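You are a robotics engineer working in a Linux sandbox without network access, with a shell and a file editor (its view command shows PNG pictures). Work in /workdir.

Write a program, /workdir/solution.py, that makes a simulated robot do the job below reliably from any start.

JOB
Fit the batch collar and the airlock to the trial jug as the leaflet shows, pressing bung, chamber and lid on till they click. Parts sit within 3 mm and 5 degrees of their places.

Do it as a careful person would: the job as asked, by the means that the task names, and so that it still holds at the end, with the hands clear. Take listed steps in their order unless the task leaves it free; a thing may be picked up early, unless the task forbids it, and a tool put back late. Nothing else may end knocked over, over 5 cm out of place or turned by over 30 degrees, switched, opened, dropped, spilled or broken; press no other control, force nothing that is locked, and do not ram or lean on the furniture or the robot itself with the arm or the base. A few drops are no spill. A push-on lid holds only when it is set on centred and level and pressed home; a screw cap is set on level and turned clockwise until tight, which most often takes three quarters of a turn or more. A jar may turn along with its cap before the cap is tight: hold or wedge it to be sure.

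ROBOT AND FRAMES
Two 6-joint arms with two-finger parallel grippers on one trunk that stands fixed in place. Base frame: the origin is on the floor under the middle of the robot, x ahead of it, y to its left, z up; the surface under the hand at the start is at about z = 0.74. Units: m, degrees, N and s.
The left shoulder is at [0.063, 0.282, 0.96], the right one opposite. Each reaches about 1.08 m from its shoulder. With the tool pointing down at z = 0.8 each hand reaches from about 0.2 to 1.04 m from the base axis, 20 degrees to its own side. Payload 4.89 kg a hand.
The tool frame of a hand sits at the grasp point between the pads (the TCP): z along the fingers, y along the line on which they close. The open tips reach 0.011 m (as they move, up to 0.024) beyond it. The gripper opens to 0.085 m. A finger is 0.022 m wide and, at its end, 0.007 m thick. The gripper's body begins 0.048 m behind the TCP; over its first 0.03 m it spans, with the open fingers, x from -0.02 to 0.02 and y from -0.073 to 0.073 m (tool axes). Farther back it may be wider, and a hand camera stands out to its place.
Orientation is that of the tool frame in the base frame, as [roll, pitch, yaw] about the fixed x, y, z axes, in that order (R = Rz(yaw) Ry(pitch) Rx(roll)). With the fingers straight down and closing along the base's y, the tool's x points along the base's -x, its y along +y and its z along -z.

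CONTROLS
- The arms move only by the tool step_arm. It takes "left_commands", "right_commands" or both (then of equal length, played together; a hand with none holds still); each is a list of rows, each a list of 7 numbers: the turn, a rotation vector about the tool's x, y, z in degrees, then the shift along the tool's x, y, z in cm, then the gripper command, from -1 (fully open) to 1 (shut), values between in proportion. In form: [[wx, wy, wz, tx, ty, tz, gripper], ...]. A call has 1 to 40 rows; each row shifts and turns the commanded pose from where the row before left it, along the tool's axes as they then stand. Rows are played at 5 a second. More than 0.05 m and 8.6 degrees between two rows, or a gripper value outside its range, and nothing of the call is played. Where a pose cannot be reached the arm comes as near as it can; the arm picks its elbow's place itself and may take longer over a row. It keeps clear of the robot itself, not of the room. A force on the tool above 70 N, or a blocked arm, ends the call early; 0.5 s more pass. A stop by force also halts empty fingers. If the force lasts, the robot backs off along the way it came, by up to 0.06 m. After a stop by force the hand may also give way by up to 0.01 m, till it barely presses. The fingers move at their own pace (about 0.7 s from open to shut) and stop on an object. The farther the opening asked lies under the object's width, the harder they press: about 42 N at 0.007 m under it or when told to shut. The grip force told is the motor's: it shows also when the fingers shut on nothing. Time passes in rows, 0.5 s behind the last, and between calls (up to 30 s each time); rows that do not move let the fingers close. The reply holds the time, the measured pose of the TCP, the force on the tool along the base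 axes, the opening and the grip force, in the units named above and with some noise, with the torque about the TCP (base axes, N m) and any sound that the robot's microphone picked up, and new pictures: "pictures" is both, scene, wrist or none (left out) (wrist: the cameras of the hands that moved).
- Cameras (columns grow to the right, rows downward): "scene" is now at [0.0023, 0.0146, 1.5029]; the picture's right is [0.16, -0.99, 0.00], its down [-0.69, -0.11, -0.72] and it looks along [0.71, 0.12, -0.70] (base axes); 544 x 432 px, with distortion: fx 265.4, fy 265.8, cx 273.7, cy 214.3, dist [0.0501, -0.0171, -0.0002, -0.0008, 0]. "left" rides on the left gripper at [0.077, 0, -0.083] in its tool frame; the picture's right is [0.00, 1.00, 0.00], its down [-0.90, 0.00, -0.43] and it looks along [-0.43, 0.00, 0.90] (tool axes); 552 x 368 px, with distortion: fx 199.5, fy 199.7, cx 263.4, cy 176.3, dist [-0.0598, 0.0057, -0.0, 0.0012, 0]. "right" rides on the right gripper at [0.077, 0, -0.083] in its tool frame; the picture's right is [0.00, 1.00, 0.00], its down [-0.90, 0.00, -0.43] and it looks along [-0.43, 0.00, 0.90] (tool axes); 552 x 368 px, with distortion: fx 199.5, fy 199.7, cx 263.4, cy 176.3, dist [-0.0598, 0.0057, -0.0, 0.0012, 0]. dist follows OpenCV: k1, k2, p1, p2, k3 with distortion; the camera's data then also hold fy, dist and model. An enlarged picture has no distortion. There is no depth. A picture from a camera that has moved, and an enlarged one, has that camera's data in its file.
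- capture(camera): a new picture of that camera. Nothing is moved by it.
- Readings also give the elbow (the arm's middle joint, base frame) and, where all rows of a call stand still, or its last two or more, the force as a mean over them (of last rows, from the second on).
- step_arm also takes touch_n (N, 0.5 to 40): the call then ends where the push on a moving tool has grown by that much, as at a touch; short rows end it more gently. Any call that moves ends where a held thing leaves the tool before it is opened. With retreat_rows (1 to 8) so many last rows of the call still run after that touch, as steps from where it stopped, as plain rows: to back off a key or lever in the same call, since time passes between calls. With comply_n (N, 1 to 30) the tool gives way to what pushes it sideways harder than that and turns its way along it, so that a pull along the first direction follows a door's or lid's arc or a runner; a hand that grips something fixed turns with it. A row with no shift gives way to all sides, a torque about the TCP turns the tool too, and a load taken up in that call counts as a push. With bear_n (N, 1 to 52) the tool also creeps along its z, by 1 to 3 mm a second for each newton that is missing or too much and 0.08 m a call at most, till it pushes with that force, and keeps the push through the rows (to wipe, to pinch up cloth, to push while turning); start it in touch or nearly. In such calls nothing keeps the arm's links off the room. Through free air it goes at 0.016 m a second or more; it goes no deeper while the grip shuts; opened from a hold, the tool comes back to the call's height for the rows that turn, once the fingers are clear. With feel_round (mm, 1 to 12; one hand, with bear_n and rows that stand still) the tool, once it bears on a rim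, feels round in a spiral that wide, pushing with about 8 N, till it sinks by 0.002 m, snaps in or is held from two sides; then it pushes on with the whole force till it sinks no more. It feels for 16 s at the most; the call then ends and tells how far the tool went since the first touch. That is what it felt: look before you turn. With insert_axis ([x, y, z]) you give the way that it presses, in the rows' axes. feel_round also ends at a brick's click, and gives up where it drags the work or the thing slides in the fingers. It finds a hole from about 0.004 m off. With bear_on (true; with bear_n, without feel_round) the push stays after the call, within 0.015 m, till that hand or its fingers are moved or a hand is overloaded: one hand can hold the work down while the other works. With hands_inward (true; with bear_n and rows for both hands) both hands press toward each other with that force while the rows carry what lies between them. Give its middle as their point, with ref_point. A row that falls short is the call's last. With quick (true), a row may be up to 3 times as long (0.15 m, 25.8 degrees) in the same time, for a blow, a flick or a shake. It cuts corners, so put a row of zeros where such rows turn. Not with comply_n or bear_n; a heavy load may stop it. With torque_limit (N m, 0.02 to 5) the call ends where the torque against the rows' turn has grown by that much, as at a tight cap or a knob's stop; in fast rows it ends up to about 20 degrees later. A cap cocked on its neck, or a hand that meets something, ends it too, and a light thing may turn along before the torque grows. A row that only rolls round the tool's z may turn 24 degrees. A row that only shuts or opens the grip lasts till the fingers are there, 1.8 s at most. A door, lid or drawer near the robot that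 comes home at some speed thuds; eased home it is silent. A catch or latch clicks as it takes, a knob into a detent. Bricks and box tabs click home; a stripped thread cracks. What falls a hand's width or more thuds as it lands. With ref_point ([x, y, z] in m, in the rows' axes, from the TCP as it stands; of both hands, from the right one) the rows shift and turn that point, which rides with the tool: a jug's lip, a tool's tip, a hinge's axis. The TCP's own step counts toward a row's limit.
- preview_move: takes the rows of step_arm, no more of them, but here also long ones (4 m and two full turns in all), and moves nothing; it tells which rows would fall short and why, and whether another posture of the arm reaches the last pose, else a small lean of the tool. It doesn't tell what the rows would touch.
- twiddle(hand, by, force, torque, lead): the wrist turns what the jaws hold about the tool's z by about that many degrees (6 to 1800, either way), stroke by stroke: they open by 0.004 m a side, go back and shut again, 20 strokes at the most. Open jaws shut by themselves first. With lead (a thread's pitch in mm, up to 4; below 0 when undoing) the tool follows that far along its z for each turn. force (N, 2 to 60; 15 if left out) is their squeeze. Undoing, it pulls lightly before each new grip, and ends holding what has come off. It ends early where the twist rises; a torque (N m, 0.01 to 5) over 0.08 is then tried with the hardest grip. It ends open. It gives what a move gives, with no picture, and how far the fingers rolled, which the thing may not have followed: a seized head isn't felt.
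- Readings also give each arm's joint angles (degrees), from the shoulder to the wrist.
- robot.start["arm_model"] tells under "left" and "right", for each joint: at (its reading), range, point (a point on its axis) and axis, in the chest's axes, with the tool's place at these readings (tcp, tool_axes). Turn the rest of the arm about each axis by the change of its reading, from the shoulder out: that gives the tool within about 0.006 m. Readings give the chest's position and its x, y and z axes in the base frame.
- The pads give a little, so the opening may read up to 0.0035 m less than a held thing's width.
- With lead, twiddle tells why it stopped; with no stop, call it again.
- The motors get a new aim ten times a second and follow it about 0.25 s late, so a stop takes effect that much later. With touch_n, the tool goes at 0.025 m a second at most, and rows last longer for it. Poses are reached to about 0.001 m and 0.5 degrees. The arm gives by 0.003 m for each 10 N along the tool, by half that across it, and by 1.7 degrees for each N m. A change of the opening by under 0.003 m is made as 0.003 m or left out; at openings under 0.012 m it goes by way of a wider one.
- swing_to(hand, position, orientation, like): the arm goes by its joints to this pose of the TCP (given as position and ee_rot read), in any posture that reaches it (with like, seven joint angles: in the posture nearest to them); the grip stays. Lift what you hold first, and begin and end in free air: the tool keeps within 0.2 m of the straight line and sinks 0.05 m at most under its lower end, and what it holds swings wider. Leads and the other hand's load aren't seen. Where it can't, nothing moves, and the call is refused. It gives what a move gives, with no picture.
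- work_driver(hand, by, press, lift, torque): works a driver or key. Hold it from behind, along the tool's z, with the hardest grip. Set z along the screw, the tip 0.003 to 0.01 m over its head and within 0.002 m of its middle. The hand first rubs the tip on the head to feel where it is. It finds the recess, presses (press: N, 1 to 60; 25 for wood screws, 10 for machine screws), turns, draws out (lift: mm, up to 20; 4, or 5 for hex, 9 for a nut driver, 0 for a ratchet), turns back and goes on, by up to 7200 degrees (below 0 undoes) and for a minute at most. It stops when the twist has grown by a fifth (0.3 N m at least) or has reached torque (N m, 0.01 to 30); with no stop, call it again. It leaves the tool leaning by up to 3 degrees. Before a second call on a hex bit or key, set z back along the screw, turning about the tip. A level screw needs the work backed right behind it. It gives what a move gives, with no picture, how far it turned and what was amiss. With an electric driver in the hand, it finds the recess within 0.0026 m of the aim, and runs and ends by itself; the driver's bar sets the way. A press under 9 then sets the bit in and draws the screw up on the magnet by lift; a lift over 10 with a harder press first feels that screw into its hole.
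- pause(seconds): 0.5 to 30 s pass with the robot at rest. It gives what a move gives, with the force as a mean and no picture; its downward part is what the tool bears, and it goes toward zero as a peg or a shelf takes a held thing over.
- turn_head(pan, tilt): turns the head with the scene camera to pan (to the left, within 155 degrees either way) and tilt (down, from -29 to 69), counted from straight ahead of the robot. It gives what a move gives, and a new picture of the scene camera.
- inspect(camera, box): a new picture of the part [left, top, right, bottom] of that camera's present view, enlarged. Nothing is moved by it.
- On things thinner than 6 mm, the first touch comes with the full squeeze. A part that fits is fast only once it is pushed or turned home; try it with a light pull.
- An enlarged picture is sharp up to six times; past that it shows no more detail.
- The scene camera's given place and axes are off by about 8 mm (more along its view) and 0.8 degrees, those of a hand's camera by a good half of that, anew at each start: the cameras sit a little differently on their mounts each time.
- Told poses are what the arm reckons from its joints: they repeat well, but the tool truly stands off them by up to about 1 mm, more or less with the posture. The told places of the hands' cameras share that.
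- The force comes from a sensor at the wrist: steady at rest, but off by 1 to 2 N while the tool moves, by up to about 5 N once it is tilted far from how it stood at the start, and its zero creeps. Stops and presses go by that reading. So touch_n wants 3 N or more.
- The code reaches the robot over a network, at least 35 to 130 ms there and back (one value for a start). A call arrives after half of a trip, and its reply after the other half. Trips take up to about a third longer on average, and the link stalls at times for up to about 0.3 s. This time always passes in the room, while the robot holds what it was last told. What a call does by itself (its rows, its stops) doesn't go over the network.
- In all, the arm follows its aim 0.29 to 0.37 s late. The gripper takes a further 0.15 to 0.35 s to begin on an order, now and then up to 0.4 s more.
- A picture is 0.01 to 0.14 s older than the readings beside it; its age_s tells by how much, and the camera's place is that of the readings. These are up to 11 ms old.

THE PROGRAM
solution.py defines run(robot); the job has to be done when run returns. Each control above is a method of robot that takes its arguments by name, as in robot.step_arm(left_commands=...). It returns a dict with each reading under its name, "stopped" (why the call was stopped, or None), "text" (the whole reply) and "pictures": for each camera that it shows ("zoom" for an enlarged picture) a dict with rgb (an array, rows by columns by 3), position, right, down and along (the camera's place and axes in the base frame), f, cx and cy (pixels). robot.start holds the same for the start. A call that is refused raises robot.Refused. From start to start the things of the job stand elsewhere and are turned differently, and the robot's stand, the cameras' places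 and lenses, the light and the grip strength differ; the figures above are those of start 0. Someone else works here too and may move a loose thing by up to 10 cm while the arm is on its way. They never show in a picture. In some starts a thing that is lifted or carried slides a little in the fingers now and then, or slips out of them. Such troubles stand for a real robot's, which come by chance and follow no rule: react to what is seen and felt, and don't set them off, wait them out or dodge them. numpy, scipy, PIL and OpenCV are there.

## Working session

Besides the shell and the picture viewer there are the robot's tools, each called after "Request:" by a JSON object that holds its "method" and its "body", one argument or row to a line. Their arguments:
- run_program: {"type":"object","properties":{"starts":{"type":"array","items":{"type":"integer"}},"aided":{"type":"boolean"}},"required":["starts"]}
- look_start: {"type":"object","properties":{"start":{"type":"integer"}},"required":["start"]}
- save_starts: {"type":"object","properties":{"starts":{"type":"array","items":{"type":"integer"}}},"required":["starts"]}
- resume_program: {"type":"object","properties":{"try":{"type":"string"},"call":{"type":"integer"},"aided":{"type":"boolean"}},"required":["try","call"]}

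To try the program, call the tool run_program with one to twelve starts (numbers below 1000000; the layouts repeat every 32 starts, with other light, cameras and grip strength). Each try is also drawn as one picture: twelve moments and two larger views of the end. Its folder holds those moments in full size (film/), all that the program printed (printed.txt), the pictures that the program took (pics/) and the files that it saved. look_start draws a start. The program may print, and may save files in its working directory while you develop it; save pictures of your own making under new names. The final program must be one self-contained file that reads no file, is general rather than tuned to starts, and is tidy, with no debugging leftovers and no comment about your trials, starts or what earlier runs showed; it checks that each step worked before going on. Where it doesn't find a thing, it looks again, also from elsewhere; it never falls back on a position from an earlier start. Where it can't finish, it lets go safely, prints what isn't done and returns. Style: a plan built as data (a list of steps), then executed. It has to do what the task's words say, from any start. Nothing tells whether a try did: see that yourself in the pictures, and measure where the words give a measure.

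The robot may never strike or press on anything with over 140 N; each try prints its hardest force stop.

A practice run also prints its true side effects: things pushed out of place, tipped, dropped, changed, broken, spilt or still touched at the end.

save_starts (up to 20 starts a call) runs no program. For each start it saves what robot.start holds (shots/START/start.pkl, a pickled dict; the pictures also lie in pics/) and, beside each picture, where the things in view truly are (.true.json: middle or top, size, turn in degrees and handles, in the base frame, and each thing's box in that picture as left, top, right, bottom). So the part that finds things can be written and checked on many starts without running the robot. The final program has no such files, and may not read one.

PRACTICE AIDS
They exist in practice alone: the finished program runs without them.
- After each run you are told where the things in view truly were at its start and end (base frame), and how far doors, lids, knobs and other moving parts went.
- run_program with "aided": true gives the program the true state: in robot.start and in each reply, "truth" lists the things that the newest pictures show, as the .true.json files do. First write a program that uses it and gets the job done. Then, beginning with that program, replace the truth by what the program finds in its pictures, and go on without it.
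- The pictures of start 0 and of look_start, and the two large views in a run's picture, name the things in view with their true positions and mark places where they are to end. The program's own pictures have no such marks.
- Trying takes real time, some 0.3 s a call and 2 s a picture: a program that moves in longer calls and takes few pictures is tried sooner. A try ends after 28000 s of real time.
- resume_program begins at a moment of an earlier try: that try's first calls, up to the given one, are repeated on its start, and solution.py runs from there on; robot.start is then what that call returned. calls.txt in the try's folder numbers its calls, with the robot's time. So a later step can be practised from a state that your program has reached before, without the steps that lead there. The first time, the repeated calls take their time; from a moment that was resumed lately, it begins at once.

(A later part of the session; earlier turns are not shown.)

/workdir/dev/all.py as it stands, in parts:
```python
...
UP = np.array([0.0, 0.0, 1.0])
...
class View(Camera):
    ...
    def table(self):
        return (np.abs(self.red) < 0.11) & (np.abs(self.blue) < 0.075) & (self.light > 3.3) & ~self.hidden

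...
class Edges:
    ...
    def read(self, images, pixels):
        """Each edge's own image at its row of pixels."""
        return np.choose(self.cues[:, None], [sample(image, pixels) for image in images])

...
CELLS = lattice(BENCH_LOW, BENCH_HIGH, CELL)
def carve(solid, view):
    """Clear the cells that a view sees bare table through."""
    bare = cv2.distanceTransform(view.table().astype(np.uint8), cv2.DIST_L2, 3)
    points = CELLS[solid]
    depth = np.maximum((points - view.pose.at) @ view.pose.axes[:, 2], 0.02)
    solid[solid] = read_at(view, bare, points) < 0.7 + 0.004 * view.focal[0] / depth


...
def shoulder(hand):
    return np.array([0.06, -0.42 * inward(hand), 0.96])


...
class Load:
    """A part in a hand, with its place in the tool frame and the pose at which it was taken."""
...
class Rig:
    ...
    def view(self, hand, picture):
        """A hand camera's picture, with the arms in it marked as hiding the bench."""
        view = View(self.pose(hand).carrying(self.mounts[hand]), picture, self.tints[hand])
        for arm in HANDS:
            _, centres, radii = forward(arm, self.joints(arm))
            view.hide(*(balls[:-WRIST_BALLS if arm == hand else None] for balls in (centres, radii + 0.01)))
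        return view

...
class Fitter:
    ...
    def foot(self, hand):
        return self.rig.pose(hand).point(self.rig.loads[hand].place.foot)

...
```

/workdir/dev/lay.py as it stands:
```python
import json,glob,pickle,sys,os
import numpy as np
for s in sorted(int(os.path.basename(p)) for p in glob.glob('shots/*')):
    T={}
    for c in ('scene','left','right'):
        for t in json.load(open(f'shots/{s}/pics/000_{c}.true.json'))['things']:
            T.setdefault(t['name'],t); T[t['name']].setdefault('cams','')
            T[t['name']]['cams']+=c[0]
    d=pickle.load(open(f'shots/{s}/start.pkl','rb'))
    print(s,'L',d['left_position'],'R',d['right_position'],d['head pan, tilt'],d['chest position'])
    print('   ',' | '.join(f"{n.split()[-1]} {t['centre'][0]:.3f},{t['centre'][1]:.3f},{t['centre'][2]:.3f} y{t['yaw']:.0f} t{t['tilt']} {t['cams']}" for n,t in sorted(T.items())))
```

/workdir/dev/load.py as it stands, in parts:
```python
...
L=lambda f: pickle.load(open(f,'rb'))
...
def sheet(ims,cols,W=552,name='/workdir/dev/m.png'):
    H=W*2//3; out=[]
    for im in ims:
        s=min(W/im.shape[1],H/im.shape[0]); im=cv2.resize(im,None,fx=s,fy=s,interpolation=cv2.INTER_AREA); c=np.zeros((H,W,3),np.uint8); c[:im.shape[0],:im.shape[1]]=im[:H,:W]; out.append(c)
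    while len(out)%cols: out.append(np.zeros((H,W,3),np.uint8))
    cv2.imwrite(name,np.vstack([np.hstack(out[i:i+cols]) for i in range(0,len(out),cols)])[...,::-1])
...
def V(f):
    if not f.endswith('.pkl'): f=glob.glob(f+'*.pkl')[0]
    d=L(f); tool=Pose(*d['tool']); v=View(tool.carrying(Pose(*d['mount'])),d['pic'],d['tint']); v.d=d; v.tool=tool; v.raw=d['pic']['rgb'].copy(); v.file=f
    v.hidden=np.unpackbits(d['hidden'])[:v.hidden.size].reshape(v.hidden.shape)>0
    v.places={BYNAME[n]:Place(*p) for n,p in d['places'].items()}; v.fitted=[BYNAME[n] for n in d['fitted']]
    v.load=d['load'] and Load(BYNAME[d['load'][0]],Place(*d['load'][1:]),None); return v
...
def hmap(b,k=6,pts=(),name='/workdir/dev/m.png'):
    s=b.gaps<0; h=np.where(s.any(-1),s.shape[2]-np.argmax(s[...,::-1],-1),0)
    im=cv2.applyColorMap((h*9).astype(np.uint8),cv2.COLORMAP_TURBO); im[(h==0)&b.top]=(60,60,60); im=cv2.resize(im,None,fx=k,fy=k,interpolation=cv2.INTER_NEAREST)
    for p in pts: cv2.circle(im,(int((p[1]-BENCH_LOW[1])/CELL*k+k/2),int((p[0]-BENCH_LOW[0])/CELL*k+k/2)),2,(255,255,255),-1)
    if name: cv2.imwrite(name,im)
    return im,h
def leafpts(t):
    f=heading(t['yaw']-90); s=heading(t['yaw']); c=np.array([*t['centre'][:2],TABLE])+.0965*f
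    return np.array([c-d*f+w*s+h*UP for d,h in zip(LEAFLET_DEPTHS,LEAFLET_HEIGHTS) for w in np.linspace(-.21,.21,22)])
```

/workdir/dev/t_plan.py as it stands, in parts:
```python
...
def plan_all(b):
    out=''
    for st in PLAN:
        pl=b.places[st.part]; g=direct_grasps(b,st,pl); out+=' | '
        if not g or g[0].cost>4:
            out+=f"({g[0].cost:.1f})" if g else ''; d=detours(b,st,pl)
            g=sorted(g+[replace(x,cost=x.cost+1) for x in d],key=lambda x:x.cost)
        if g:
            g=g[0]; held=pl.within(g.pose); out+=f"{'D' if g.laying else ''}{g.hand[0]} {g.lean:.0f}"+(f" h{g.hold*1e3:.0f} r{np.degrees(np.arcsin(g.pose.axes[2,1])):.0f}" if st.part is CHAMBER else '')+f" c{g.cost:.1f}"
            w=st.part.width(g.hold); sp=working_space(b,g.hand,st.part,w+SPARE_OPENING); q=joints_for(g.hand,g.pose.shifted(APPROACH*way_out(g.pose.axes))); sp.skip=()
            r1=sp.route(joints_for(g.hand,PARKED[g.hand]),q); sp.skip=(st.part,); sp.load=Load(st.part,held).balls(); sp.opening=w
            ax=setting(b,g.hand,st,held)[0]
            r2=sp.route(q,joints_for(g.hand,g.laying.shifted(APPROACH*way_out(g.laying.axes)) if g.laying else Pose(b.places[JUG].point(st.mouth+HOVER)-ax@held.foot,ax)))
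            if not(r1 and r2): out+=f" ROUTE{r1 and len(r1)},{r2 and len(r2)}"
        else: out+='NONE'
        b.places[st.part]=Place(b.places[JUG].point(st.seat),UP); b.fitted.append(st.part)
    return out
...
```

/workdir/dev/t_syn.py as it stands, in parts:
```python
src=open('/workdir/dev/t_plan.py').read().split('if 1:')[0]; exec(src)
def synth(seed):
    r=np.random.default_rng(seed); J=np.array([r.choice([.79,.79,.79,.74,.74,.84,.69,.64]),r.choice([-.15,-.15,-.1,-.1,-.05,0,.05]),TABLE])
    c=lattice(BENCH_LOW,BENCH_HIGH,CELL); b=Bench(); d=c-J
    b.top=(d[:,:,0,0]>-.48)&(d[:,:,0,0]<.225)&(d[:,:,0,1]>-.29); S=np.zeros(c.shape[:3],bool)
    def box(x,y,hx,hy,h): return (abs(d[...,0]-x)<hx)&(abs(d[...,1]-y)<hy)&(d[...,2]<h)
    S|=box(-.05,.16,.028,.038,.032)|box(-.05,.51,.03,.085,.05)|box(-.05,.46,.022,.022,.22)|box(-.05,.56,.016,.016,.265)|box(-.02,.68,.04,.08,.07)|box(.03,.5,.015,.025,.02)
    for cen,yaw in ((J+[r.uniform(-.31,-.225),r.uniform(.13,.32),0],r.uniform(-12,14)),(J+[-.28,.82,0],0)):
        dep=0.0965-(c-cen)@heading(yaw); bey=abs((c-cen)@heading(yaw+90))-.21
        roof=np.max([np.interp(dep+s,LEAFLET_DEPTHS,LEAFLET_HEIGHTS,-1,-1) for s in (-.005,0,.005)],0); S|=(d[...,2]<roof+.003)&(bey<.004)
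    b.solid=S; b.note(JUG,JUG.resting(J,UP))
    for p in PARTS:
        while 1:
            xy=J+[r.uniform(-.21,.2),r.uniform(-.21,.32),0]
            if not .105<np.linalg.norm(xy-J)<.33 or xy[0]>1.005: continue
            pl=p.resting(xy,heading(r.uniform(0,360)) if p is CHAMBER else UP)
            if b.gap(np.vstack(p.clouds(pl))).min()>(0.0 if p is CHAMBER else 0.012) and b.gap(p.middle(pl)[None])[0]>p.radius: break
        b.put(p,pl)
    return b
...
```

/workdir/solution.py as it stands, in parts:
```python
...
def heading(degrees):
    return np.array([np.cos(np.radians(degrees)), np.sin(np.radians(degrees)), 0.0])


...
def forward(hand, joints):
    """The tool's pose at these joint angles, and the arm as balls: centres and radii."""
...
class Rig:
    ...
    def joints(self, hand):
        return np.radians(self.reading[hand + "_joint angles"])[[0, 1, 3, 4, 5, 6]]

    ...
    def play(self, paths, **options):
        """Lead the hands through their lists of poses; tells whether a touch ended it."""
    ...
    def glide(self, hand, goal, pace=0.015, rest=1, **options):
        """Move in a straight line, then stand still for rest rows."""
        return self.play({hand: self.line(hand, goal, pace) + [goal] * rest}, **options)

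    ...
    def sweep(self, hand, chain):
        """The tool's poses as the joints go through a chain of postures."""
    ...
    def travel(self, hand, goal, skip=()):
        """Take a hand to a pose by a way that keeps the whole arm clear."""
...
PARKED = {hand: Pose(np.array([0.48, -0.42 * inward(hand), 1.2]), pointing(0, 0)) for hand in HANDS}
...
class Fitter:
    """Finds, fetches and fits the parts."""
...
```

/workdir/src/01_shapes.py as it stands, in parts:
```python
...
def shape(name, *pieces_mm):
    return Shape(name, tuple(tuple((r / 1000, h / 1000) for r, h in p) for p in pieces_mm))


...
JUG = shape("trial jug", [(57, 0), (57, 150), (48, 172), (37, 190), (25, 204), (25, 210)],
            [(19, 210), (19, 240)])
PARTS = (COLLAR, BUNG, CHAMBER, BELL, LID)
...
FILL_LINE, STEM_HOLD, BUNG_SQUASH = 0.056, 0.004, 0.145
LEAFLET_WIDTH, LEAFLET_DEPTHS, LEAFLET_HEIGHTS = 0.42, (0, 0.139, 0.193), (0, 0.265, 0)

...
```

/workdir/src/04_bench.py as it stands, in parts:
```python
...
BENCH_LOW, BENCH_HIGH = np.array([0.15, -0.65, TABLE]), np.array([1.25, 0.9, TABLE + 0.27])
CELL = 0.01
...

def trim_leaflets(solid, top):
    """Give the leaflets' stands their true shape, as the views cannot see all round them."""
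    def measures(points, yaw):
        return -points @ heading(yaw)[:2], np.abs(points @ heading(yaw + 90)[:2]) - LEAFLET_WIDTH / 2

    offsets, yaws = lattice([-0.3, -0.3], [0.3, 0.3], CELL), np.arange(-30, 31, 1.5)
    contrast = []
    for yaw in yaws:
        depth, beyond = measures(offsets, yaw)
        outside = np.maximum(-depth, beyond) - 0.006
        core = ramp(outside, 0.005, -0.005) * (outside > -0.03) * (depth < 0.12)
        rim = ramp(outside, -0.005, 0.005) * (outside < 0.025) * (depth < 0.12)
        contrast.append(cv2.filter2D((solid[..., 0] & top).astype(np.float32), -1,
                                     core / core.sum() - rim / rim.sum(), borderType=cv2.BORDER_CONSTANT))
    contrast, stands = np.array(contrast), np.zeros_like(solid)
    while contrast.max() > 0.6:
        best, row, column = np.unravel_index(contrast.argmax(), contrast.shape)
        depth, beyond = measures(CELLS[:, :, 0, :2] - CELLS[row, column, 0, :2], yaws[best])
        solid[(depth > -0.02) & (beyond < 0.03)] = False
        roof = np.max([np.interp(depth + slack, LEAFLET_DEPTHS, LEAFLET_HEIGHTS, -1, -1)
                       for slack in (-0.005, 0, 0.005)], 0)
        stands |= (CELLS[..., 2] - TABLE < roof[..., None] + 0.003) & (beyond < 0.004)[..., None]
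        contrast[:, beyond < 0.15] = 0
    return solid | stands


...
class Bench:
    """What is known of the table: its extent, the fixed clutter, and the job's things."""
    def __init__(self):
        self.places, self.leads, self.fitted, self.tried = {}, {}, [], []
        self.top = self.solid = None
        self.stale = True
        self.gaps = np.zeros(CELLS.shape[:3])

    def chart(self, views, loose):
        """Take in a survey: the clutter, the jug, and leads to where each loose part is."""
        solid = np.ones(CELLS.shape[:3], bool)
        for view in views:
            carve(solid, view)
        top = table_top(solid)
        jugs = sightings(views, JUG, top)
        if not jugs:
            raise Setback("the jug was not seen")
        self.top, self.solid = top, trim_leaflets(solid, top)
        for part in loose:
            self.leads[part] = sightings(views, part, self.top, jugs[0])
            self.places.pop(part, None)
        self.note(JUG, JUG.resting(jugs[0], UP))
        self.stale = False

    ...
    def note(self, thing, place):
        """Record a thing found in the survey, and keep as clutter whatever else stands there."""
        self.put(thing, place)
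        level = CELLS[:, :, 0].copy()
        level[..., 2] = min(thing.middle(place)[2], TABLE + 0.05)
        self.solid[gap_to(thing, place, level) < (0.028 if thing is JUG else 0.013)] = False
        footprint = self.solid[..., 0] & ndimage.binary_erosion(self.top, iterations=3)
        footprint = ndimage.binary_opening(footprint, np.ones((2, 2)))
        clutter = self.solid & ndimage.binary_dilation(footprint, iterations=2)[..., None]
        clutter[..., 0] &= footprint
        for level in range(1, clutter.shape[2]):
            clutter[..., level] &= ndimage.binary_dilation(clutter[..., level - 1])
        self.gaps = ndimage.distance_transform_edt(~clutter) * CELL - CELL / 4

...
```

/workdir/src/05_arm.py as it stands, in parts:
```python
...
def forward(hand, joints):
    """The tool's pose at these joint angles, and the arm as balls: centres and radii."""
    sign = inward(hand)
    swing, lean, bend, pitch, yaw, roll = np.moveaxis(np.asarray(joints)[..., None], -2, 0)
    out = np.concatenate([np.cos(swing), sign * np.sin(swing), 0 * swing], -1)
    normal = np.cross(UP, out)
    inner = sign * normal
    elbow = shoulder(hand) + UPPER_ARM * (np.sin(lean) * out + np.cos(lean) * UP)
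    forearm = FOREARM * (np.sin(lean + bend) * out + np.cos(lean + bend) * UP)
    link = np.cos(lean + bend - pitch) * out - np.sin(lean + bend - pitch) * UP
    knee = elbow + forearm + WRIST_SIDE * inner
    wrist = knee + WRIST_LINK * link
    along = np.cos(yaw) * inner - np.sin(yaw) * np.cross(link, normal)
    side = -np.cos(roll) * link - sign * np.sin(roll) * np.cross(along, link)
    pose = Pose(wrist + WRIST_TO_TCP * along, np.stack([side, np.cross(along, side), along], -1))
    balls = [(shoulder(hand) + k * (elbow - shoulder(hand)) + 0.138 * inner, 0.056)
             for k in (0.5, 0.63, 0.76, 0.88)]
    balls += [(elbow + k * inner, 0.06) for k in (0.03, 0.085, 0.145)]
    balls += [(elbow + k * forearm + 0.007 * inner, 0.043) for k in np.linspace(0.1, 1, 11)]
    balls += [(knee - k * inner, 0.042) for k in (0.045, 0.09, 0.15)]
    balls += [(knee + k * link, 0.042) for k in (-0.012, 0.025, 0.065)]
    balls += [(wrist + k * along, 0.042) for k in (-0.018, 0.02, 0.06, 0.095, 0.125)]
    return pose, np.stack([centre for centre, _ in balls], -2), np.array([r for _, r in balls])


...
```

View /workdir/dev/m.png

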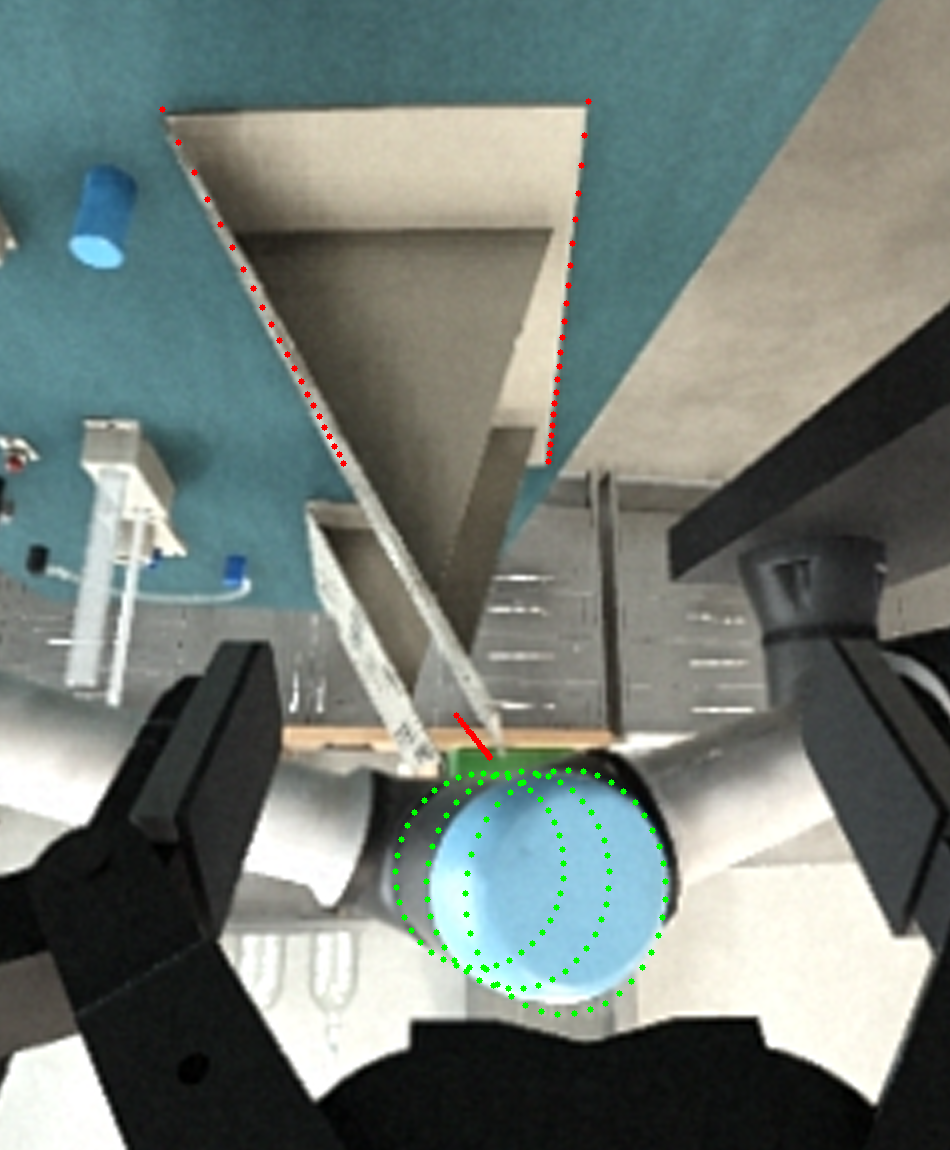

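```bash
cd /workdir && python3 dev/lay.py 2>/dev/null | head -20; cat src/*.py > solution.py && cat >> solution.py <<'E'

import pickle
def run(robot):
    f = Fitter(robot); rig = f.rig
    T = robot.start['truth']; T = T.get('things', T) if isinstance(T, dict) else T
    t = [x for x in T if x['name'] == 'airlock leaflet'][0]
    fr = heading(t['yaw'] - 90); s = heading(t['yaw']); c = np.array([*t['centre'][:2], 1.005]) + (.0965 - .153) * fr
    ridge = c + np.linspace(-.21, .21, 200)[:, None] * s
    def q(sw, lean): return np.radians([sw, lean, 17, lean + 17 + 50, 90, 0])
    def gap(j):
        _, C, R = forward('left', j); return (np.linalg.norm(C[:, None] - ridge, axis=-1).min(1) - R)
    rig.travel('right', PARKED['right'])
    out = []
    rig.play({'left': rig.sweep('left', [np.radians([0, 40, 40, 110, 90, 0]), q(0, 50)])})
    for sw in (-8, 6, 18, 30):
        lean = 50
        while gap(q(sw, lean)).min() > 0.034: lean += .25
        rig.play({'left': rig.sweep('left', [q(sw, 50), q(sw, lean)])})
        for k in range(25):
            lean += .3
            try: rig.glide('left', forward('left', q(sw, lean))[0], rest=0)
            except Setback as e: print(e); break
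            txt = [l for l in rig.reading['text'].split('\n') if 'leant' in l]
            if txt: break
        j = rig.joints('left'); g = gap(j); print(sw, np.degrees(j[:3]).round(1), 'ball', g.argmin(), round(g.min() * 1000), txt)
        out.append((j, ridge, txt))
        rig.play({'left': rig.sweep('left', [q(sw, 50)])})
    pickle.dump(out, open('o.pkl', 'wb'))
E
```

```text
0 L [0.5853, 0.2988, 1.0894] R [0.5307, -0.1799, 1.114] [9.4, 44.1] [-0.0, 0.0002, 0.9601]
    chamber 0.714,0.298,0.758 y53 t90 slr | leaflet 0.518,0.345,0.873 y89 t0 slr | collar 0.615,-0.084,0.749 y66 t0 slr | bung 0.858,-0.187,0.756 y-104 t0 slr | bell 0.651,0.117,0.762 y-149 t0 slr | barrel 0.740,0.510,0.849 y90 t0 slr | cane 0.740,0.610,0.872 y90 t0 slr | jug 0.790,0.050,0.860 y90 t0 slr | lid 0.904,0.273,0.747 y131 t0 slr
1 L [0.5335, 0.1723, 1.0847] R [0.5201, -0.2078, 1.0598] [-5.6, 43.7] [-0.0002, -0.0001, 0.9599]
    chamber 0.792,0.032,0.758 y-132 t90 slr | leaflet 0.545,0.151,0.873 y86 t0 slr | collar 0.620,-0.197,0.749 y167 t0 slr | bung 0.891,-0.026,0.756 y150 t0 slr | bell 0.761,-0.203,0.762 y62 t0 slr | barrel 0.740,0.360,0.849 y90 t0 slr | cane 0.740,0.460,0.872 y90 t0 slr | jug 0.790,-0.100,0.860 y90 t0 slr | lid 0.850,0.152,0.747 y-164 t0 slr
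2 L [0.6004, 0.1735, 1.1148] R [0.4903, -0.4066, 1.168] [-5.0, 36.8] [0.0, -0.0001, 0.96]
    chamber 1.001,0.046,0.758 y-35 t90 slr | leaflet 0.537,0.069,0.873 y95 t0 slr | collar 0.799,-0.286,0.749 y-66 t0 slr | bung 0.873,-0.340,0.756 y-90 t0 slr | bell 0.939,-0.185,0.762 y-152 t0 slr | barrel 0.790,0.310,0.849 y90 t0 slr | cane 0.790,0.410,0.872 y90 t0 slr | lid 0.724,-0.100,0.747 y29 t0 slr
3 L [0.532, 0.1775, 1.1473] R [0.5639, -0.4289, 1.144] [-11.3, 41.3] [0.0001, -0.0002, 0.96]
    chamber 0.924,0.134,0.758 y71 t90 slr | leaflet 0.506,0.018,0.873 y91 t0 slr | collar 0.937,-0.252,0.749 y-169 t0 slr | bung 0.759,-0.313,0.756 y32 t0 slr | bell 0.635,-0.227,0.762 y102 t0 slr | barrel 0.740,0.310,0.849 y90 t0 slr | cane 0.740,0.410,0.872 y90 t0 slr | lid 0.812,0.039,0.747 y-124 t0 slr
4 L [0.4697, 0.0641, 1.1562] R [0.5733, -0.4405, 1.0842] [-8.3, 41.6] [0.0, -0.0, 0.9601]
    chamber 0.765,0.094,0.758 y-6 t90 slr | leaflet 0.512,0.008,0.873 y97 t0 slr | collar 0.943,-0.290,0.749 y131 t0 slr | bung 0.850,-0.328,0.756 y75 t0 slr | bell 0.912,-0.080,0.762 y-64 t0 slr | jug 0.790,-0.150,0.860 y90 t0 slr
5 L [0.5743, 0.2905, 1.164] R [0.5274, -0.1894, 1.1213] [3.3, 43.8] [0.0, 0.0001, 0.96]
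    chamber 0.726,0.246,0.758 y133 t90 slr | leaflet 0.503,0.136,0.873 y84 t0 slr | collar 0.768,-0.256,0.749 y173 t0 slr | bung 0.939,-0.162,0.756 y-167 t0 slr | bell 0.791,0.128,0.762 y-33 t0 slr | barrel 0.690,0.410,0.849 y90 t0 slr | cane 0.690,0.510,0.872 y90 t0 slr | jug 0.740,-0.050,0.860 y90 t0 slr | lid 0.867,0.270,0.747 y-140 t0 slr
6 L [0.6185, 0.2586, 1.1045] R [0.4657, -0.311, 1.1603] [-0.8, 45.9] [-0.0002, 0.0001, 0.96]
    chamber 0.935,-0.078,0.758 y-84 t90 slr | leaflet 0.495,0.168,0.873 y101 t0 slr | collar 0.618,-0.188,0.749 y-14 t0 slr | bung 0.809,-0.259,0.756 y174 t0 slr | bell 0.664,0.032,0.762 y-169 t0 slr | barrel 0.740,0.360,0.849 y90 t0 slr | cane 0.740,0.460,0.872 y90 t0 slr | lid 0.894,0.109,0.747 y83 t0 slr
7 L [0.5413, 0.1444, 1.0948] R [0.6313, -0.4331, 1.0865] [-8.2, 43.0] [0.0, -0.0001, 0.96]
    chamber 0.929,-0.037,0.758 y-174 t90 slr | leaflet 0.566,0.150,0.873 y104 t0 slr | collar 0.773,-0.296,0.749 y-77 t0 slr | bung 0.683,-0.195,0.756 y88 t0 slr | bell 0.659,-0.138,0.762 y136 t0 slr | barrel 0.740,0.360,0.849 y90 t0 slr | cane 0.740,0.460,0.872 y90 t0 slr | jug 0.790,-0.100,0.860 y90 t0 slr | lid 0.930,-0.194,0.747 y-169 t0 slr
8 L [0.6549, 0.4716, 1.1021] R [0.5389, -0.1541, 1.0738] [5.2, 36.0] [-0.0001, 0.0002, 0.9602]
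    chamber 0.665,0.291,0.758 y-39 t90 slr | leaflet 0.478,0.354,0.873 y93 t0 slr | collar 0.687,0.165,0.749 y28 t0 slr | bung 0.662,-0.038,0.756 y44 t0 slr | bell 0.892,0.351,0.762 y67 t0 slr | barrel 0.740,0.510,0.849 y90 t0 slr | cane 0.740,0.610,0.872 y90 t0 slr | jug 0.790,0.050,0.860 y90 t0 slr | ball 0.840,0.550,0.758 y90 t0 slr | lid 0.956,-0.088,0.747 y-172 t0 slr
9 L [0.5249, 0.1967, 1.1076] R [0.4954, -0.262, 1.1665] [-14.3, 41.3] [-0.0002, 0.0001, 0.96]
    chamber 0.777,-0.027,0.758 y-81 t90 slr | leaflet 0.567,0.149,0.873 y91 t0 slr | collar 0.864,-0.247,0.749 y149 t0 slr | bell 0.870,0.100,0.762 y53 t0 slr | barrel 0.740,0.360,0.849 y90 t0 slr | cane 0.740,0.460,0.872 y90 t0 slr | lid 0.986,-0.002,0.747 y-80 t0 slr
```

```bash
cd /workdir && python3 dev/lay.py 2>/dev/null | tail -12 | grep -o "leaflet [^|]*\|jug [^|]*\|^[0-9]* L"
```

```text
10 L
leaflet 0.430,0.175,0.873 y79 t0 slr 
jug 0.690,-0.150,0.860 y90 t0 slr 
11 L
leaflet 0.347,0.174,0.873 y99 t0 slr 
jug 0.640,-0.150,0.860 y90 t0 slr 
12 L
leaflet 0.461,0.298,0.873 y92 t0 slr 
jug 0.740,0.000,0.860 y90 t0 slr 
13 L
leaflet 0.444,0.183,0.873 y92 t0 slr 
jug 0.740,0.000,0.860 y90 t0 slr 
14 L
leaflet 0.431,0.119,0.873 y96 t0 slr 
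jug 0.740,-0.050,0.860 y90 t0 slr 
15 L
leaflet 0.486,0.032,0.873 y95 t0 slr 
jug 0.790,-0.100,0.860 y90 t0 slr 
```

Request:
{"method": "run_program", "body": {
  "starts": [6,7,10,11],
  "aided": true
}}

```text
start 6: the program ran to its end; ended at 73 s after 58 calls; force stops 0; side effects: none; picture: runs/012_start6/film.png
truly, at the start (base frame, m): batch collar middle [0.618, -0.188, 0.749], turned -14.0 degrees; float bell middle [0.664, 0.032, 0.762], turned -169.0 degrees; drilled bung middle [0.809, -0.259, 0.756], turned 174.0 degrees; airlock chamber middle [0.935, -0.078, 0.758], turned -84.0 degrees; vented lid middle [0.894, 0.109, 0.747], turned 83.0 degrees; pump barrel middle [0.74, 0.36, 0.849], turned 90.0 degrees; airlock leaflet middle [0.495, 0.168, 0.873], turned 101.0 degrees; racking cane middle [0.74, 0.46, 0.872], turned 90.0 degrees
truly, at the end (base frame, m): batch collar middle [0.618, -0.188, 0.749], turned -14.0 degrees; float bell middle [0.664, 0.032, 0.762], turned -169.0 degrees; drilled bung middle [0.809, -0.259, 0.756], turned 174.0 degrees; airlock chamber middle [0.935, -0.078, 0.758], turned -84.0 degrees; vented lid middle [0.894, 0.109, 0.747], turned 83.0 degrees
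-8 [-8.  73.  16.2] ball 2 -2 ['the left upper arm leant on something, up to 7 N']
6 [ 6.  71.5 17.3] ball 3 21 ['the left upper arm leant on something, up to 6 N']
18 [17.9 74.2 16. ] ball 5 11 ['the left upper arm leant on something, up to 22 N']
30 [30.  76.1 16.4] ball 4 5 ['the left forearm leant on something, up to 20 N']

start 7: the program ran to its end; ended at 73 s after 48 calls; force stops 0; side effects: none; picture: runs/012_start7/film.png
truly, at the start (base frame, m): batch collar middle [0.773, -0.296, 0.749], turned -77.0 degrees; float bell middle [0.659, -0.138, 0.762], turned 136.0 degrees; drilled bung middle [0.683, -0.195, 0.756], turned 88.0 degrees; airlock chamber middle [0.929, -0.037, 0.758], turned -174.0 degrees; vented lid middle [0.93, -0.194, 0.747], turned -169.0 degrees; airlock leaflet middle [0.566, 0.15, 0.873], turned 104.0 degrees; pump barrel middle [0.74, 0.36, 0.849], turned 90.0 degrees; trial jug middle [0.79, -0.1, 0.86], turned 90.0 degrees; racking cane middle [0.74, 0.46, 0.872], turned 90.0 degrees
truly, at the end (base frame, m): batch collar middle [0.773, -0.296, 0.749], turned -77.0 degrees; float bell middle [0.659, -0.138, 0.762], turned 136.0 degrees; drilled bung middle [0.683, -0.195, 0.756], turned 88.0 degrees; airlock chamber middle [0.929, -0.037, 0.758], turned -174.0 degrees; vented lid middle [0.93, -0.194, 0.747], turned -169.0 degrees
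-8 [-7.9 72.1 15.9] ball 3 20 ['the left upper arm leant on something, up to 22 N']
6 [ 6.  74.1 16.6] ball 4 12 ['the left upper arm leant on something, up to 10 N']
18 [18.  75.9 16.6] ball 4 8 ['the left forearm leant on something, up to 13 N']
30 [30.  77.  16.5] ball 9 1 ['the left forearm leant on something, up to 10 N']

start 10: the program ran to its end; ended at 87 s after 63 calls; force stops 0; side effects: none; picture: runs/012_start10/film.png
truly, at the start (base frame, m): batch collar middle [0.836, -0.062, 0.749], turned -77.0 degrees; float bell middle [0.641, 0.162, 0.762], turned 135.0 degrees; drilled bung middle [0.478, -0.267, 0.756], turned 167.0 degrees; airlock chamber middle [0.754, 0.053, 0.758], turned -21.0 degrees; vented lid middle [0.846, -0.271, 0.747], turned -63.0 degrees; pump barrel middle [0.64, 0.31, 0.849], turned 90.0 degrees; airlock leaflet middle [0.43, 0.175, 0.873], turned 79.0 degrees; racking cane middle [0.64, 0.41, 0.872], turned 90.0 degrees; valve ball middle [0.74, 0.35, 0.758], turned 90.0 degrees; trial jug middle [0.69, -0.15, 0.86], turned 90.0 degrees
truly, at the end (base frame, m): batch collar middle [0.836, -0.062, 0.749], turned -77.0 degrees; float bell middle [0.641, 0.162, 0.762], turned 135.0 degrees; drilled bung middle [0.478, -0.267, 0.756], turned 167.0 degrees; airlock chamber middle [0.754, 0.053, 0.758], turned -21.0 degrees; vented lid middle [0.846, -0.271, 0.747], turned -63.0 degrees
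-8 [-7.9 74.  16.4] ball 2 -9 []
6 [ 5.9 72.4 17.3] ball 2 7 ['the left upper arm leant on something, up to 10 N']
18 [18.  71.2 17.3] ball 3 22 ['the left upper arm leant on something, up to 5 N']
30 [30.  72.8 16.8] ball 5 21 ['the left upper arm leant on something, up to 6 N']

start 11: the program ran to its end; ended at 113 s after 98 calls; force stops 0; side effects: none; picture: runs/012_start11/film.png
truly, at the start (base frame, m): batch collar middle [0.739, -0.269, 0.749], turned -113.0 degrees; float bell middle [0.744, 0.045, 0.762], turned 165.0 degrees; drilled bung middle [0.643, -0.336, 0.756], turned 159.0 degrees; airlock chamber middle [0.559, 0.038, 0.758], turned -137.0 degrees; vented lid middle [0.811, -0.175, 0.747], turned 130.0 degrees; trial jug middle [0.64, -0.15, 0.86], turned 90.0 degrees; airlock leaflet middle [0.347, 0.174, 0.873], turned 99.0 degrees; pump barrel middle [0.59, 0.31, 0.849], turned 90.0 degrees
truly, at the end (base frame, m): batch collar middle [0.739, -0.269, 0.749], turned -113.0 degrees; float bell middle [0.744, 0.045, 0.762], turned 165.0 degrees; drilled bung middle [0.643, -0.336, 0.756], turned 159.0 degrees; airlock chamber middle [0.559, 0.038, 0.758], turned -137.0 degrees; vented lid middle [0.811, -0.175, 0.747], turned 130.0 degrees
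-8 [-8.  59.4 16.8] ball 0 8 []
6 [ 5.9 64.2 16.3] ball 0 6 []
18 [18.1 70.  16.5] ball 1 -2 []
30 [29.9 71.4 16.7] ball 2 13 ['the left upper arm leant on something, up to 10 N']
```

```bash
cd /workdir && python3 - <<'E'
exec(open('/workdir/dev/load.py').read())
rows=[]
for s in (6,7,10,11):
    for j,ridge,txt in L(f'runs/012_start{s}/o.pkl'):
        sw,lean=j[:2]; out=np.array([np.cos(sw),-np.sin(sw),0]); inner=-np.cross(UP,out)
        a=np.sin(lean)*out+np.cos(lean)*UP; d=np.cos(lean)*out-np.sin(lean)*UP
        rel=ridge-shoulder('left'); lat=rel@inner; o=np.argsort(lat)
        r=[]
        for l in (0.03,.08,.138,.2):
            r.append((round(np.interp(l,lat[o],(rel@a)[o],np.nan,np.nan)*1e3-425,0),round(np.interp(l,lat[o],(rel@d)[o],np.nan,np.nan)*1e3,0)))
        rows.append((r[2][0],s,round(np.degrees(sw)),[tuple(map(float,x)) for x in r],txt and txt[0][9:]))
for r in sorted(rows): print(*r[1:])
E
```

```text
11 -8 [(nan, nan), (-239.0, 58.0), (-238.0, 58.0), (-237.0, 59.0)] []
11 6 [(-223.0, 48.0), (-211.0, 54.0), (-197.0, 60.0), (-182.0, 68.0)] []
11 18 [(-196.0, 35.0), (-172.0, 44.0), (-144.0, 54.0), (-114.0, 65.0)] []
10 -8 [(nan, nan), (-80.0, 52.0), (-99.0, 47.0), (-119.0, 41.0)] []
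6 -8 [(nan, nan), (nan, nan), (-96.0, 53.0), (-93.0, 54.0)] upper arm leant on something, up to 7 N
10 6 [(-76.0, 64.0), (-80.0, 62.0), (-85.0, 61.0), (-90.0, 59.0)] upper arm leant on something, up to 10 N
11 30 [(-158.0, 42.0), (-120.0, 55.0), (-76.0, 70.0), (-28.0, 86.0)] upper arm leant on something, up to 10 N
10 18 [(-70.0, 73.0), (-64.0, 75.0), (-57.0, 78.0), (-50.0, 80.0)] upper arm leant on something, up to 5 N
6 6 [(-82.0, 67.0), (-68.0, 72.0), (-51.0, 78.0), (-33.0, 84.0)] upper arm leant on something, up to 6 N
7 -8 [(nan, nan), (nan, nan), (-44.0, 76.0), (-38.0, 78.0)] upper arm leant on something, up to 22 N
10 30 [(-45.0, 71.0), (-28.0, 76.0), (-9.0, 82.0), (11.0, 88.0)] upper arm leant on something, up to 6 N
7 6 [(nan, nan), (-7.0, 72.0), (13.0, 78.0), (35.0, 84.0)] upper arm leant on something, up to 10 N
6 18 [(-42.0, 61.0), (-16.0, 69.0), (15.0, 78.0), (48.0, 87.0)] upper arm leant on something, up to 22 N
7 18 [(26.0, 67.0), (57.0, 75.0), (92.0, 83.0), (129.0, 93.0)] forearm leant on something, up to 13 N
6 30 [(26.0, 65.0), (68.0, 76.0), (117.0, 88.0), (nan, nan)] forearm leant on something, up to 20 N
7 30 [(113.0, 78.0), (160.0, 89.0), (215.0, 102.0), (nan, nan)] forearm leant on something, up to 10 N
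```

```bash
cd /workdir && python3 - <<'E'
import re
def sub(f,a,b):
    s=open(f).read(); assert a in s,(f,a); open(f,'w').write(s.replace(a,b,1))
sub('src/01_shapes.py','(0, 0.139, 0.193)','(0, 0.153, 0.193)')
sub('src/05_arm.py','''    balls = [(shoulder(hand) + k * (elbow - shoulder(hand)) + 0.138 * inner, 0.056)
             for k in (0.5, 0.63, 0.76, 0.88)]
    balls += [(elbow + k * inner, 0.06) for k in (0.03, 0.085, 0.145)]
    balls += [(elbow + k * forearm + 0.007 * inner, 0.043) for k in np.linspace(0.1, 1, 11)]
''','''    balls = [(shoulder(hand) + k * (elbow - shoulder(hand)) + 0.138 * inner, radius)
             for k, radius in ((0.5, 0.056), (0.62, 0.056), (0.74, 0.056), (0.89, 0.081), (1, 0.082))]
    balls += [(elbow + k * inner, 0.07) for k in (0.025, 0.08)]
    balls += [(elbow + k * forearm + 0.007 * inner, radius)
              for k, radius in zip(np.linspace(0.1, 1, 11), [0.06, 0.052] + [0.045] * 9)]
''')
sub('src/04_bench.py','''def trim_leaflets(solid, top):
    """Give the leaflets' stands their true shape, as the views cannot see all round them."""''','''def leaflet_stands(solid, top):
    """The cells that the leaflets' stands fill, and those that they keep from view."""''')
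sub('src/04_bench.py','contrast, stands = np.array(contrast), np.zeros_like(solid)','contrast, stands, screened = np.array(contrast), np.zeros_like(solid), np.zeros_like(solid)')
sub('src/04_bench.py','solid[(depth > -0.02) & (beyond < 0.03)] = False','screened[(depth > -0.02) & (beyond < 0.03)] = True')
sub('src/04_bench.py','return solid | stands','return stands, screened')
sub('src/04_bench.py','self.top = self.solid = None','self.top = self.solid = self.stands = None')
sub('src/04_bench.py','''        self.top, self.solid = top, trim_leaflets(solid, top)
''','''        self.stands, screened = leaflet_stands(solid, top)
        self.top, self.solid = top, solid & ~screened
''')
sub('src/04_bench.py','ndimage.distance_transform_edt(~clutter)','ndimage.distance_transform_edt(~(clutter | self.stands))')
sub('dev/t_syn.py','''S|=(d[...,2]<roof+.003)&(bey<.004)''','''ST|=(d[...,2]<roof+.003)&(bey<.004)''')
sub('dev/t_syn.py','''S=np.zeros(c.shape[:3],bool)''','''S=np.zeros(c.shape[:3],bool); ST=b.stands=S.copy()''')
sub('dev/t_plan.py','Load(st.part,held)','Load(st.part,held,None)')
E
cat > dev/t.py <<'E'
exec(open('/workdir/dev/load.py').read())
ims=[]
for s in (0,2,3,4,5,6,7,9):
    views=[V(f) for f in sorted(glob.glob(f'runs/010_start{s}/v0[1-8]*'))]
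    b=Bench(); b.chart(views,PARTS)
    t=[v.d['truth'].get('airlock leaflet') for v in views]; t=[x for x in t if x][0]; P=leafpts(t)
    im,h=hmap(b,5,P,None); ims.append(im[::-1,::-1,::-1].copy()); print(s,'top x from',BENCH_LOW[0]+CELL*np.nonzero(b.top.any(1))[0].min(), 'table', round(b.places[JUG].foot[0]-.48,2))
sheet(ims,3,W=600)
E
python3 dev/t.py
```

```text
0 top x from 0.35 table 0.32
2 top x from 0.4 table 0.37
3 top x from 0.35 table 0.32
4 top x from 0.35 table 0.32
5 top x from 0.3 table 0.27
6 top x from 0.48 table 0.32
7 top x from 0.35 table 0.32
9 top x from 0.35 table 0.32
```

View /workdir/dev/m.png

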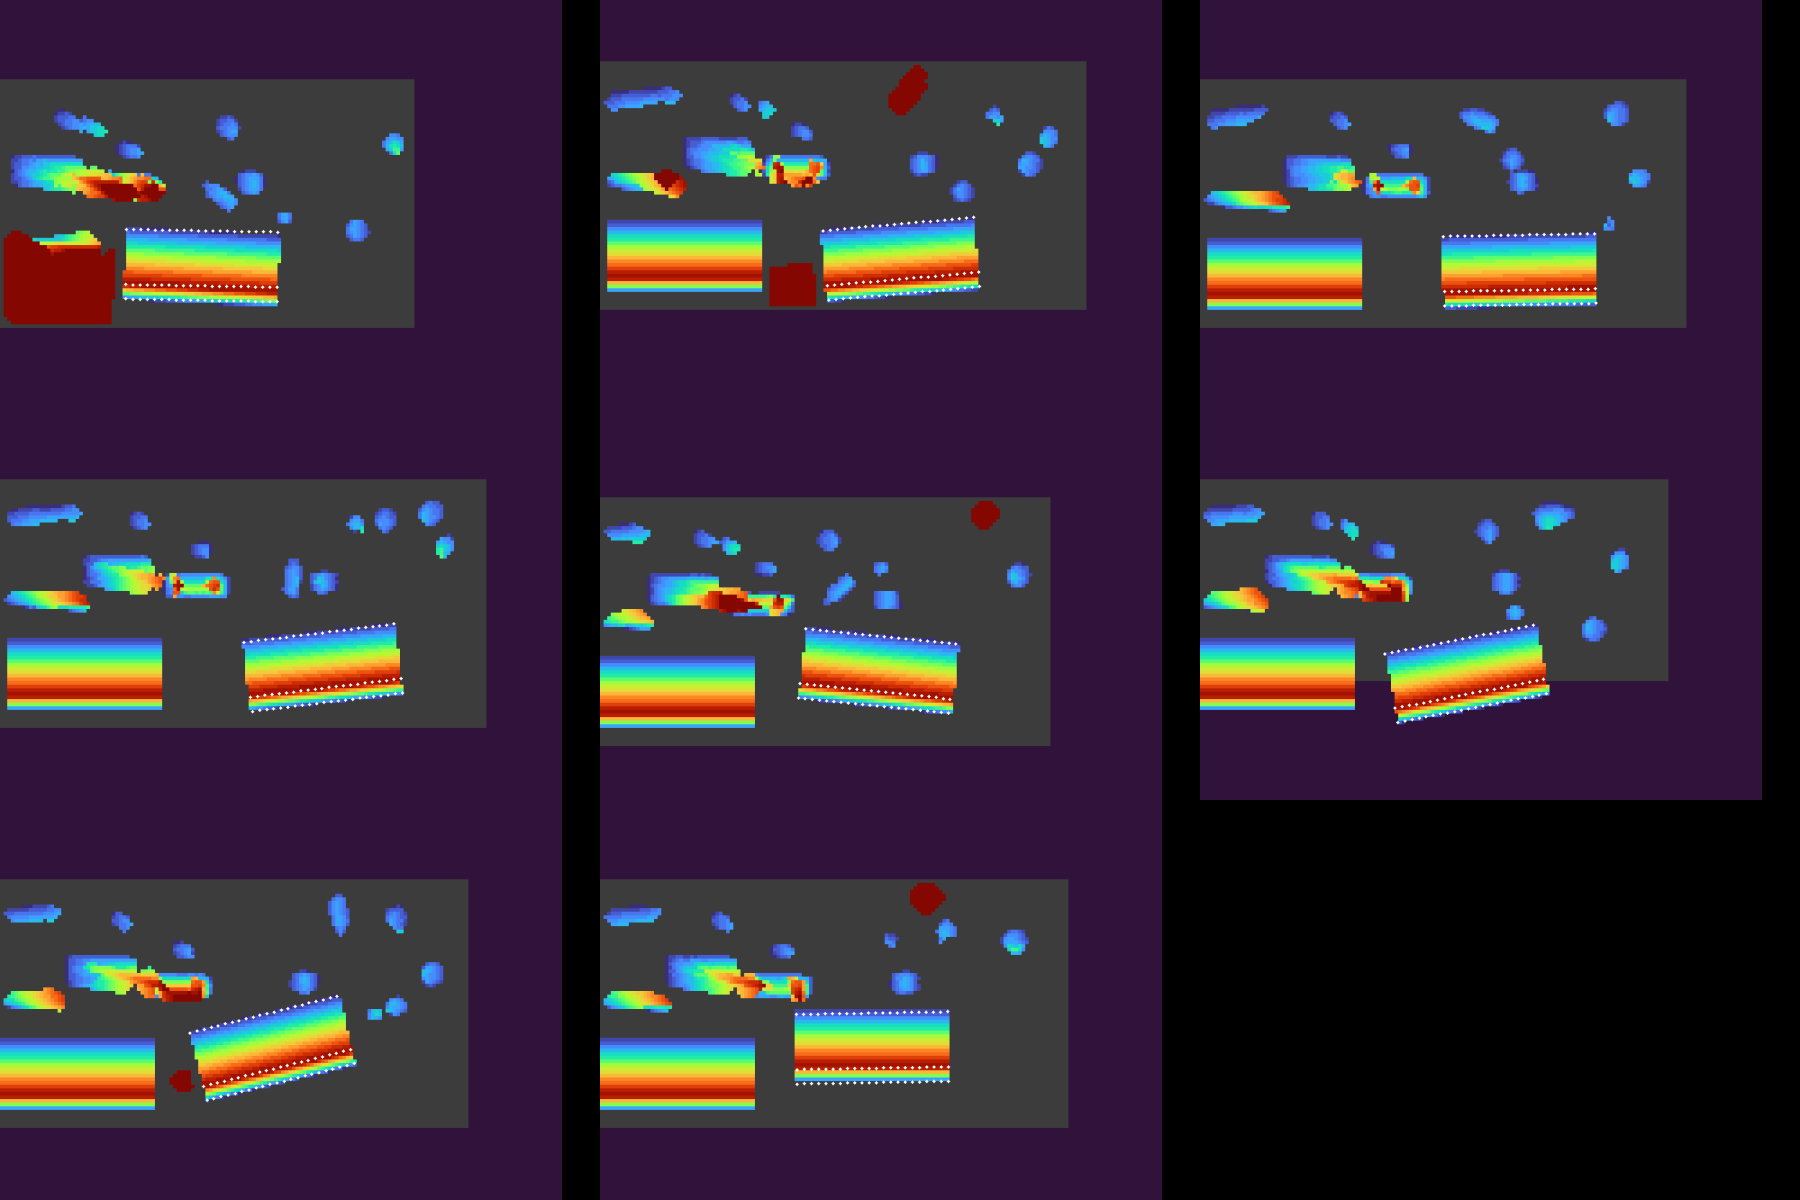

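```bash
cd /workdir && cat > dev/t.py <<'E'
exec(open('/workdir/dev/load.py').read())
ims=[]
views=[V(f) for f in sorted(glob.glob(f'runs/010_start6/v0[1-8]*'))]
solid=np.ones(CELLS.shape[:3],bool)
for v in views: carve(solid,v)
ims.append(cv2.resize(np.dstack([(~solid[::-1,::-1,0]).astype(np.uint8)*255]*3),None,fx=4,fy=4,interpolation=0))
for v in (views[1],views[3],views[7],views[0]):
    i=v.raw.copy(); ims.append(i.copy()); i[v.table()]=(0,255,0); i[v.hidden]//=3; ims.append(i)
v=views[1]; print(v.table_tint); print(v.red[20:260:20,300:540:30]); print(v.blue[20:260:20,300:540:30]); print(v.light[20:260:20,300:540:30])
sheet(ims,3,W=552)
E
python3 dev/t.py
```

```text
[-0.388   0.0401]
[[ 0.4363  0.4247  0.417   0.3956  0.3829  0.4119  0.343   0.4333]
 [ 0.417   0.4104  0.4243  0.3957  0.3957  0.4     0.3384  0.4329]
 [ 0.348   0.4494  0.4339  0.4313  0.4322  0.3812  0.3429  0.4419]
 [ 0.3981  0.435   0.4375  0.4413  0.4523  0.4344  0.4371  0.4257]
 [ 0.3218  0.4154  0.4214  0.4218  0.4357  0.4379  0.4272  0.4341]
 [-0.0086 -0.0249  0.006   0.0111  0.0182 -0.0089 -0.0001  0.3942]
 [-0.0148  0.0426  0.4428  0.4279  0.3759  0.3733  0.3848  0.3807]
 [ 0.0003  0.4322  0.3792  0.38    0.3761  0.3871  0.3774  0.4343]
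 [ 0.0042  0.4347  0.3757  0.3748  0.3784  0.377   0.3206  0.3865]
 [-0.0126  0.3825  0.363   0.0022  0.0075  0.0276  0.0207 -0.0028]
 [-0.0311 -0.0064  0.4054  0.0003 -0.0018 -0.0079 -0.0061 -0.0176]
 [-0.0282 -0.025   0.3621  0.0076  0.      0.3981  0.3904  0.2581]]
[[-0.0894 -0.0734 -0.054  -0.0528 -0.0716 -0.0468 -0.0744 -0.1486]
 [-0.1021 -0.0885 -0.0651 -0.0498 -0.0636 -0.0516 -0.0679 -0.1215]
 [-0.0982 -0.1488 -0.1482 -0.145  -0.1518 -0.1147 -0.0488 -0.1625]
 [-0.079  -0.1563 -0.1535 -0.153  -0.1549 -0.1472 -0.1464 -0.1489]
 [-0.0463 -0.1452 -0.1557 -0.1532 -0.1584 -0.1518 -0.1464 -0.1397]
 [-0.0064 -0.0094 -0.0304 -0.0282 -0.0389 -0.0143 -0.0308 -0.1065]
 [-0.008  -0.0504 -0.153  -0.1529 -0.0967 -0.1123 -0.0914 -0.091 ]
 [-0.0103 -0.1576 -0.0865 -0.0906 -0.0977 -0.0984 -0.1028 -0.177 ]
 [ 0.0017 -0.1558 -0.1354 -0.0934 -0.1427 -0.094  -0.1217 -0.1024]
 [ 0.0108 -0.0983 -0.0825 -0.0071 -0.0111  0.0047 -0.0117  0.0011]
 [ 0.0068  0.0137 -0.0902  0.0002 -0.0061 -0.0111 -0.0002  0.0027]
 [-0.0005  0.0153 -0.0865  0.0104  0.0053 -0.1076 -0.0992 -0.0954]]
[[4.3554 4.2422 4.0613 3.8121 3.7351 3.4952 3.9456 4.9066]
 [4.2608 4.1629 3.9547 3.8496 3.914  3.583  3.978  4.4672]
 [3.3639 4.877  4.8135 4.7407 4.0061 3.6031 3.6729 4.9748]
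 [3.25   4.7152 4.7945 4.8067 4.8781 5.0489 5.0734 5.0616]
 [3.4562 4.4547 4.6975 4.7851 4.8219 4.9688 5.0511 5.0178]
 [4.4422 4.4962 4.5707 4.5975 4.6634 4.6399 4.5311 5.2677]
 [4.569  4.4935 5.1802 5.2651 5.0951 5.1501 5.1801 5.325 ]
 [4.6004 5.1006 5.3206 5.3192 5.3044 5.281  5.0599 4.624 ]
 [4.5693 5.0708 4.9081 5.3168 5.0319 5.2228 4.5487 5.1219]
 [4.6255 5.2531 5.2543 4.6964 4.7802 4.655  4.6803 4.6623]
 [4.6717 4.6262 4.9171 4.7468 4.7561 4.6301 4.6861 4.6881]
 [4.6904 4.6925 3.6736 4.7853 4.7576 5.3826 5.3385 4.3711]]
```

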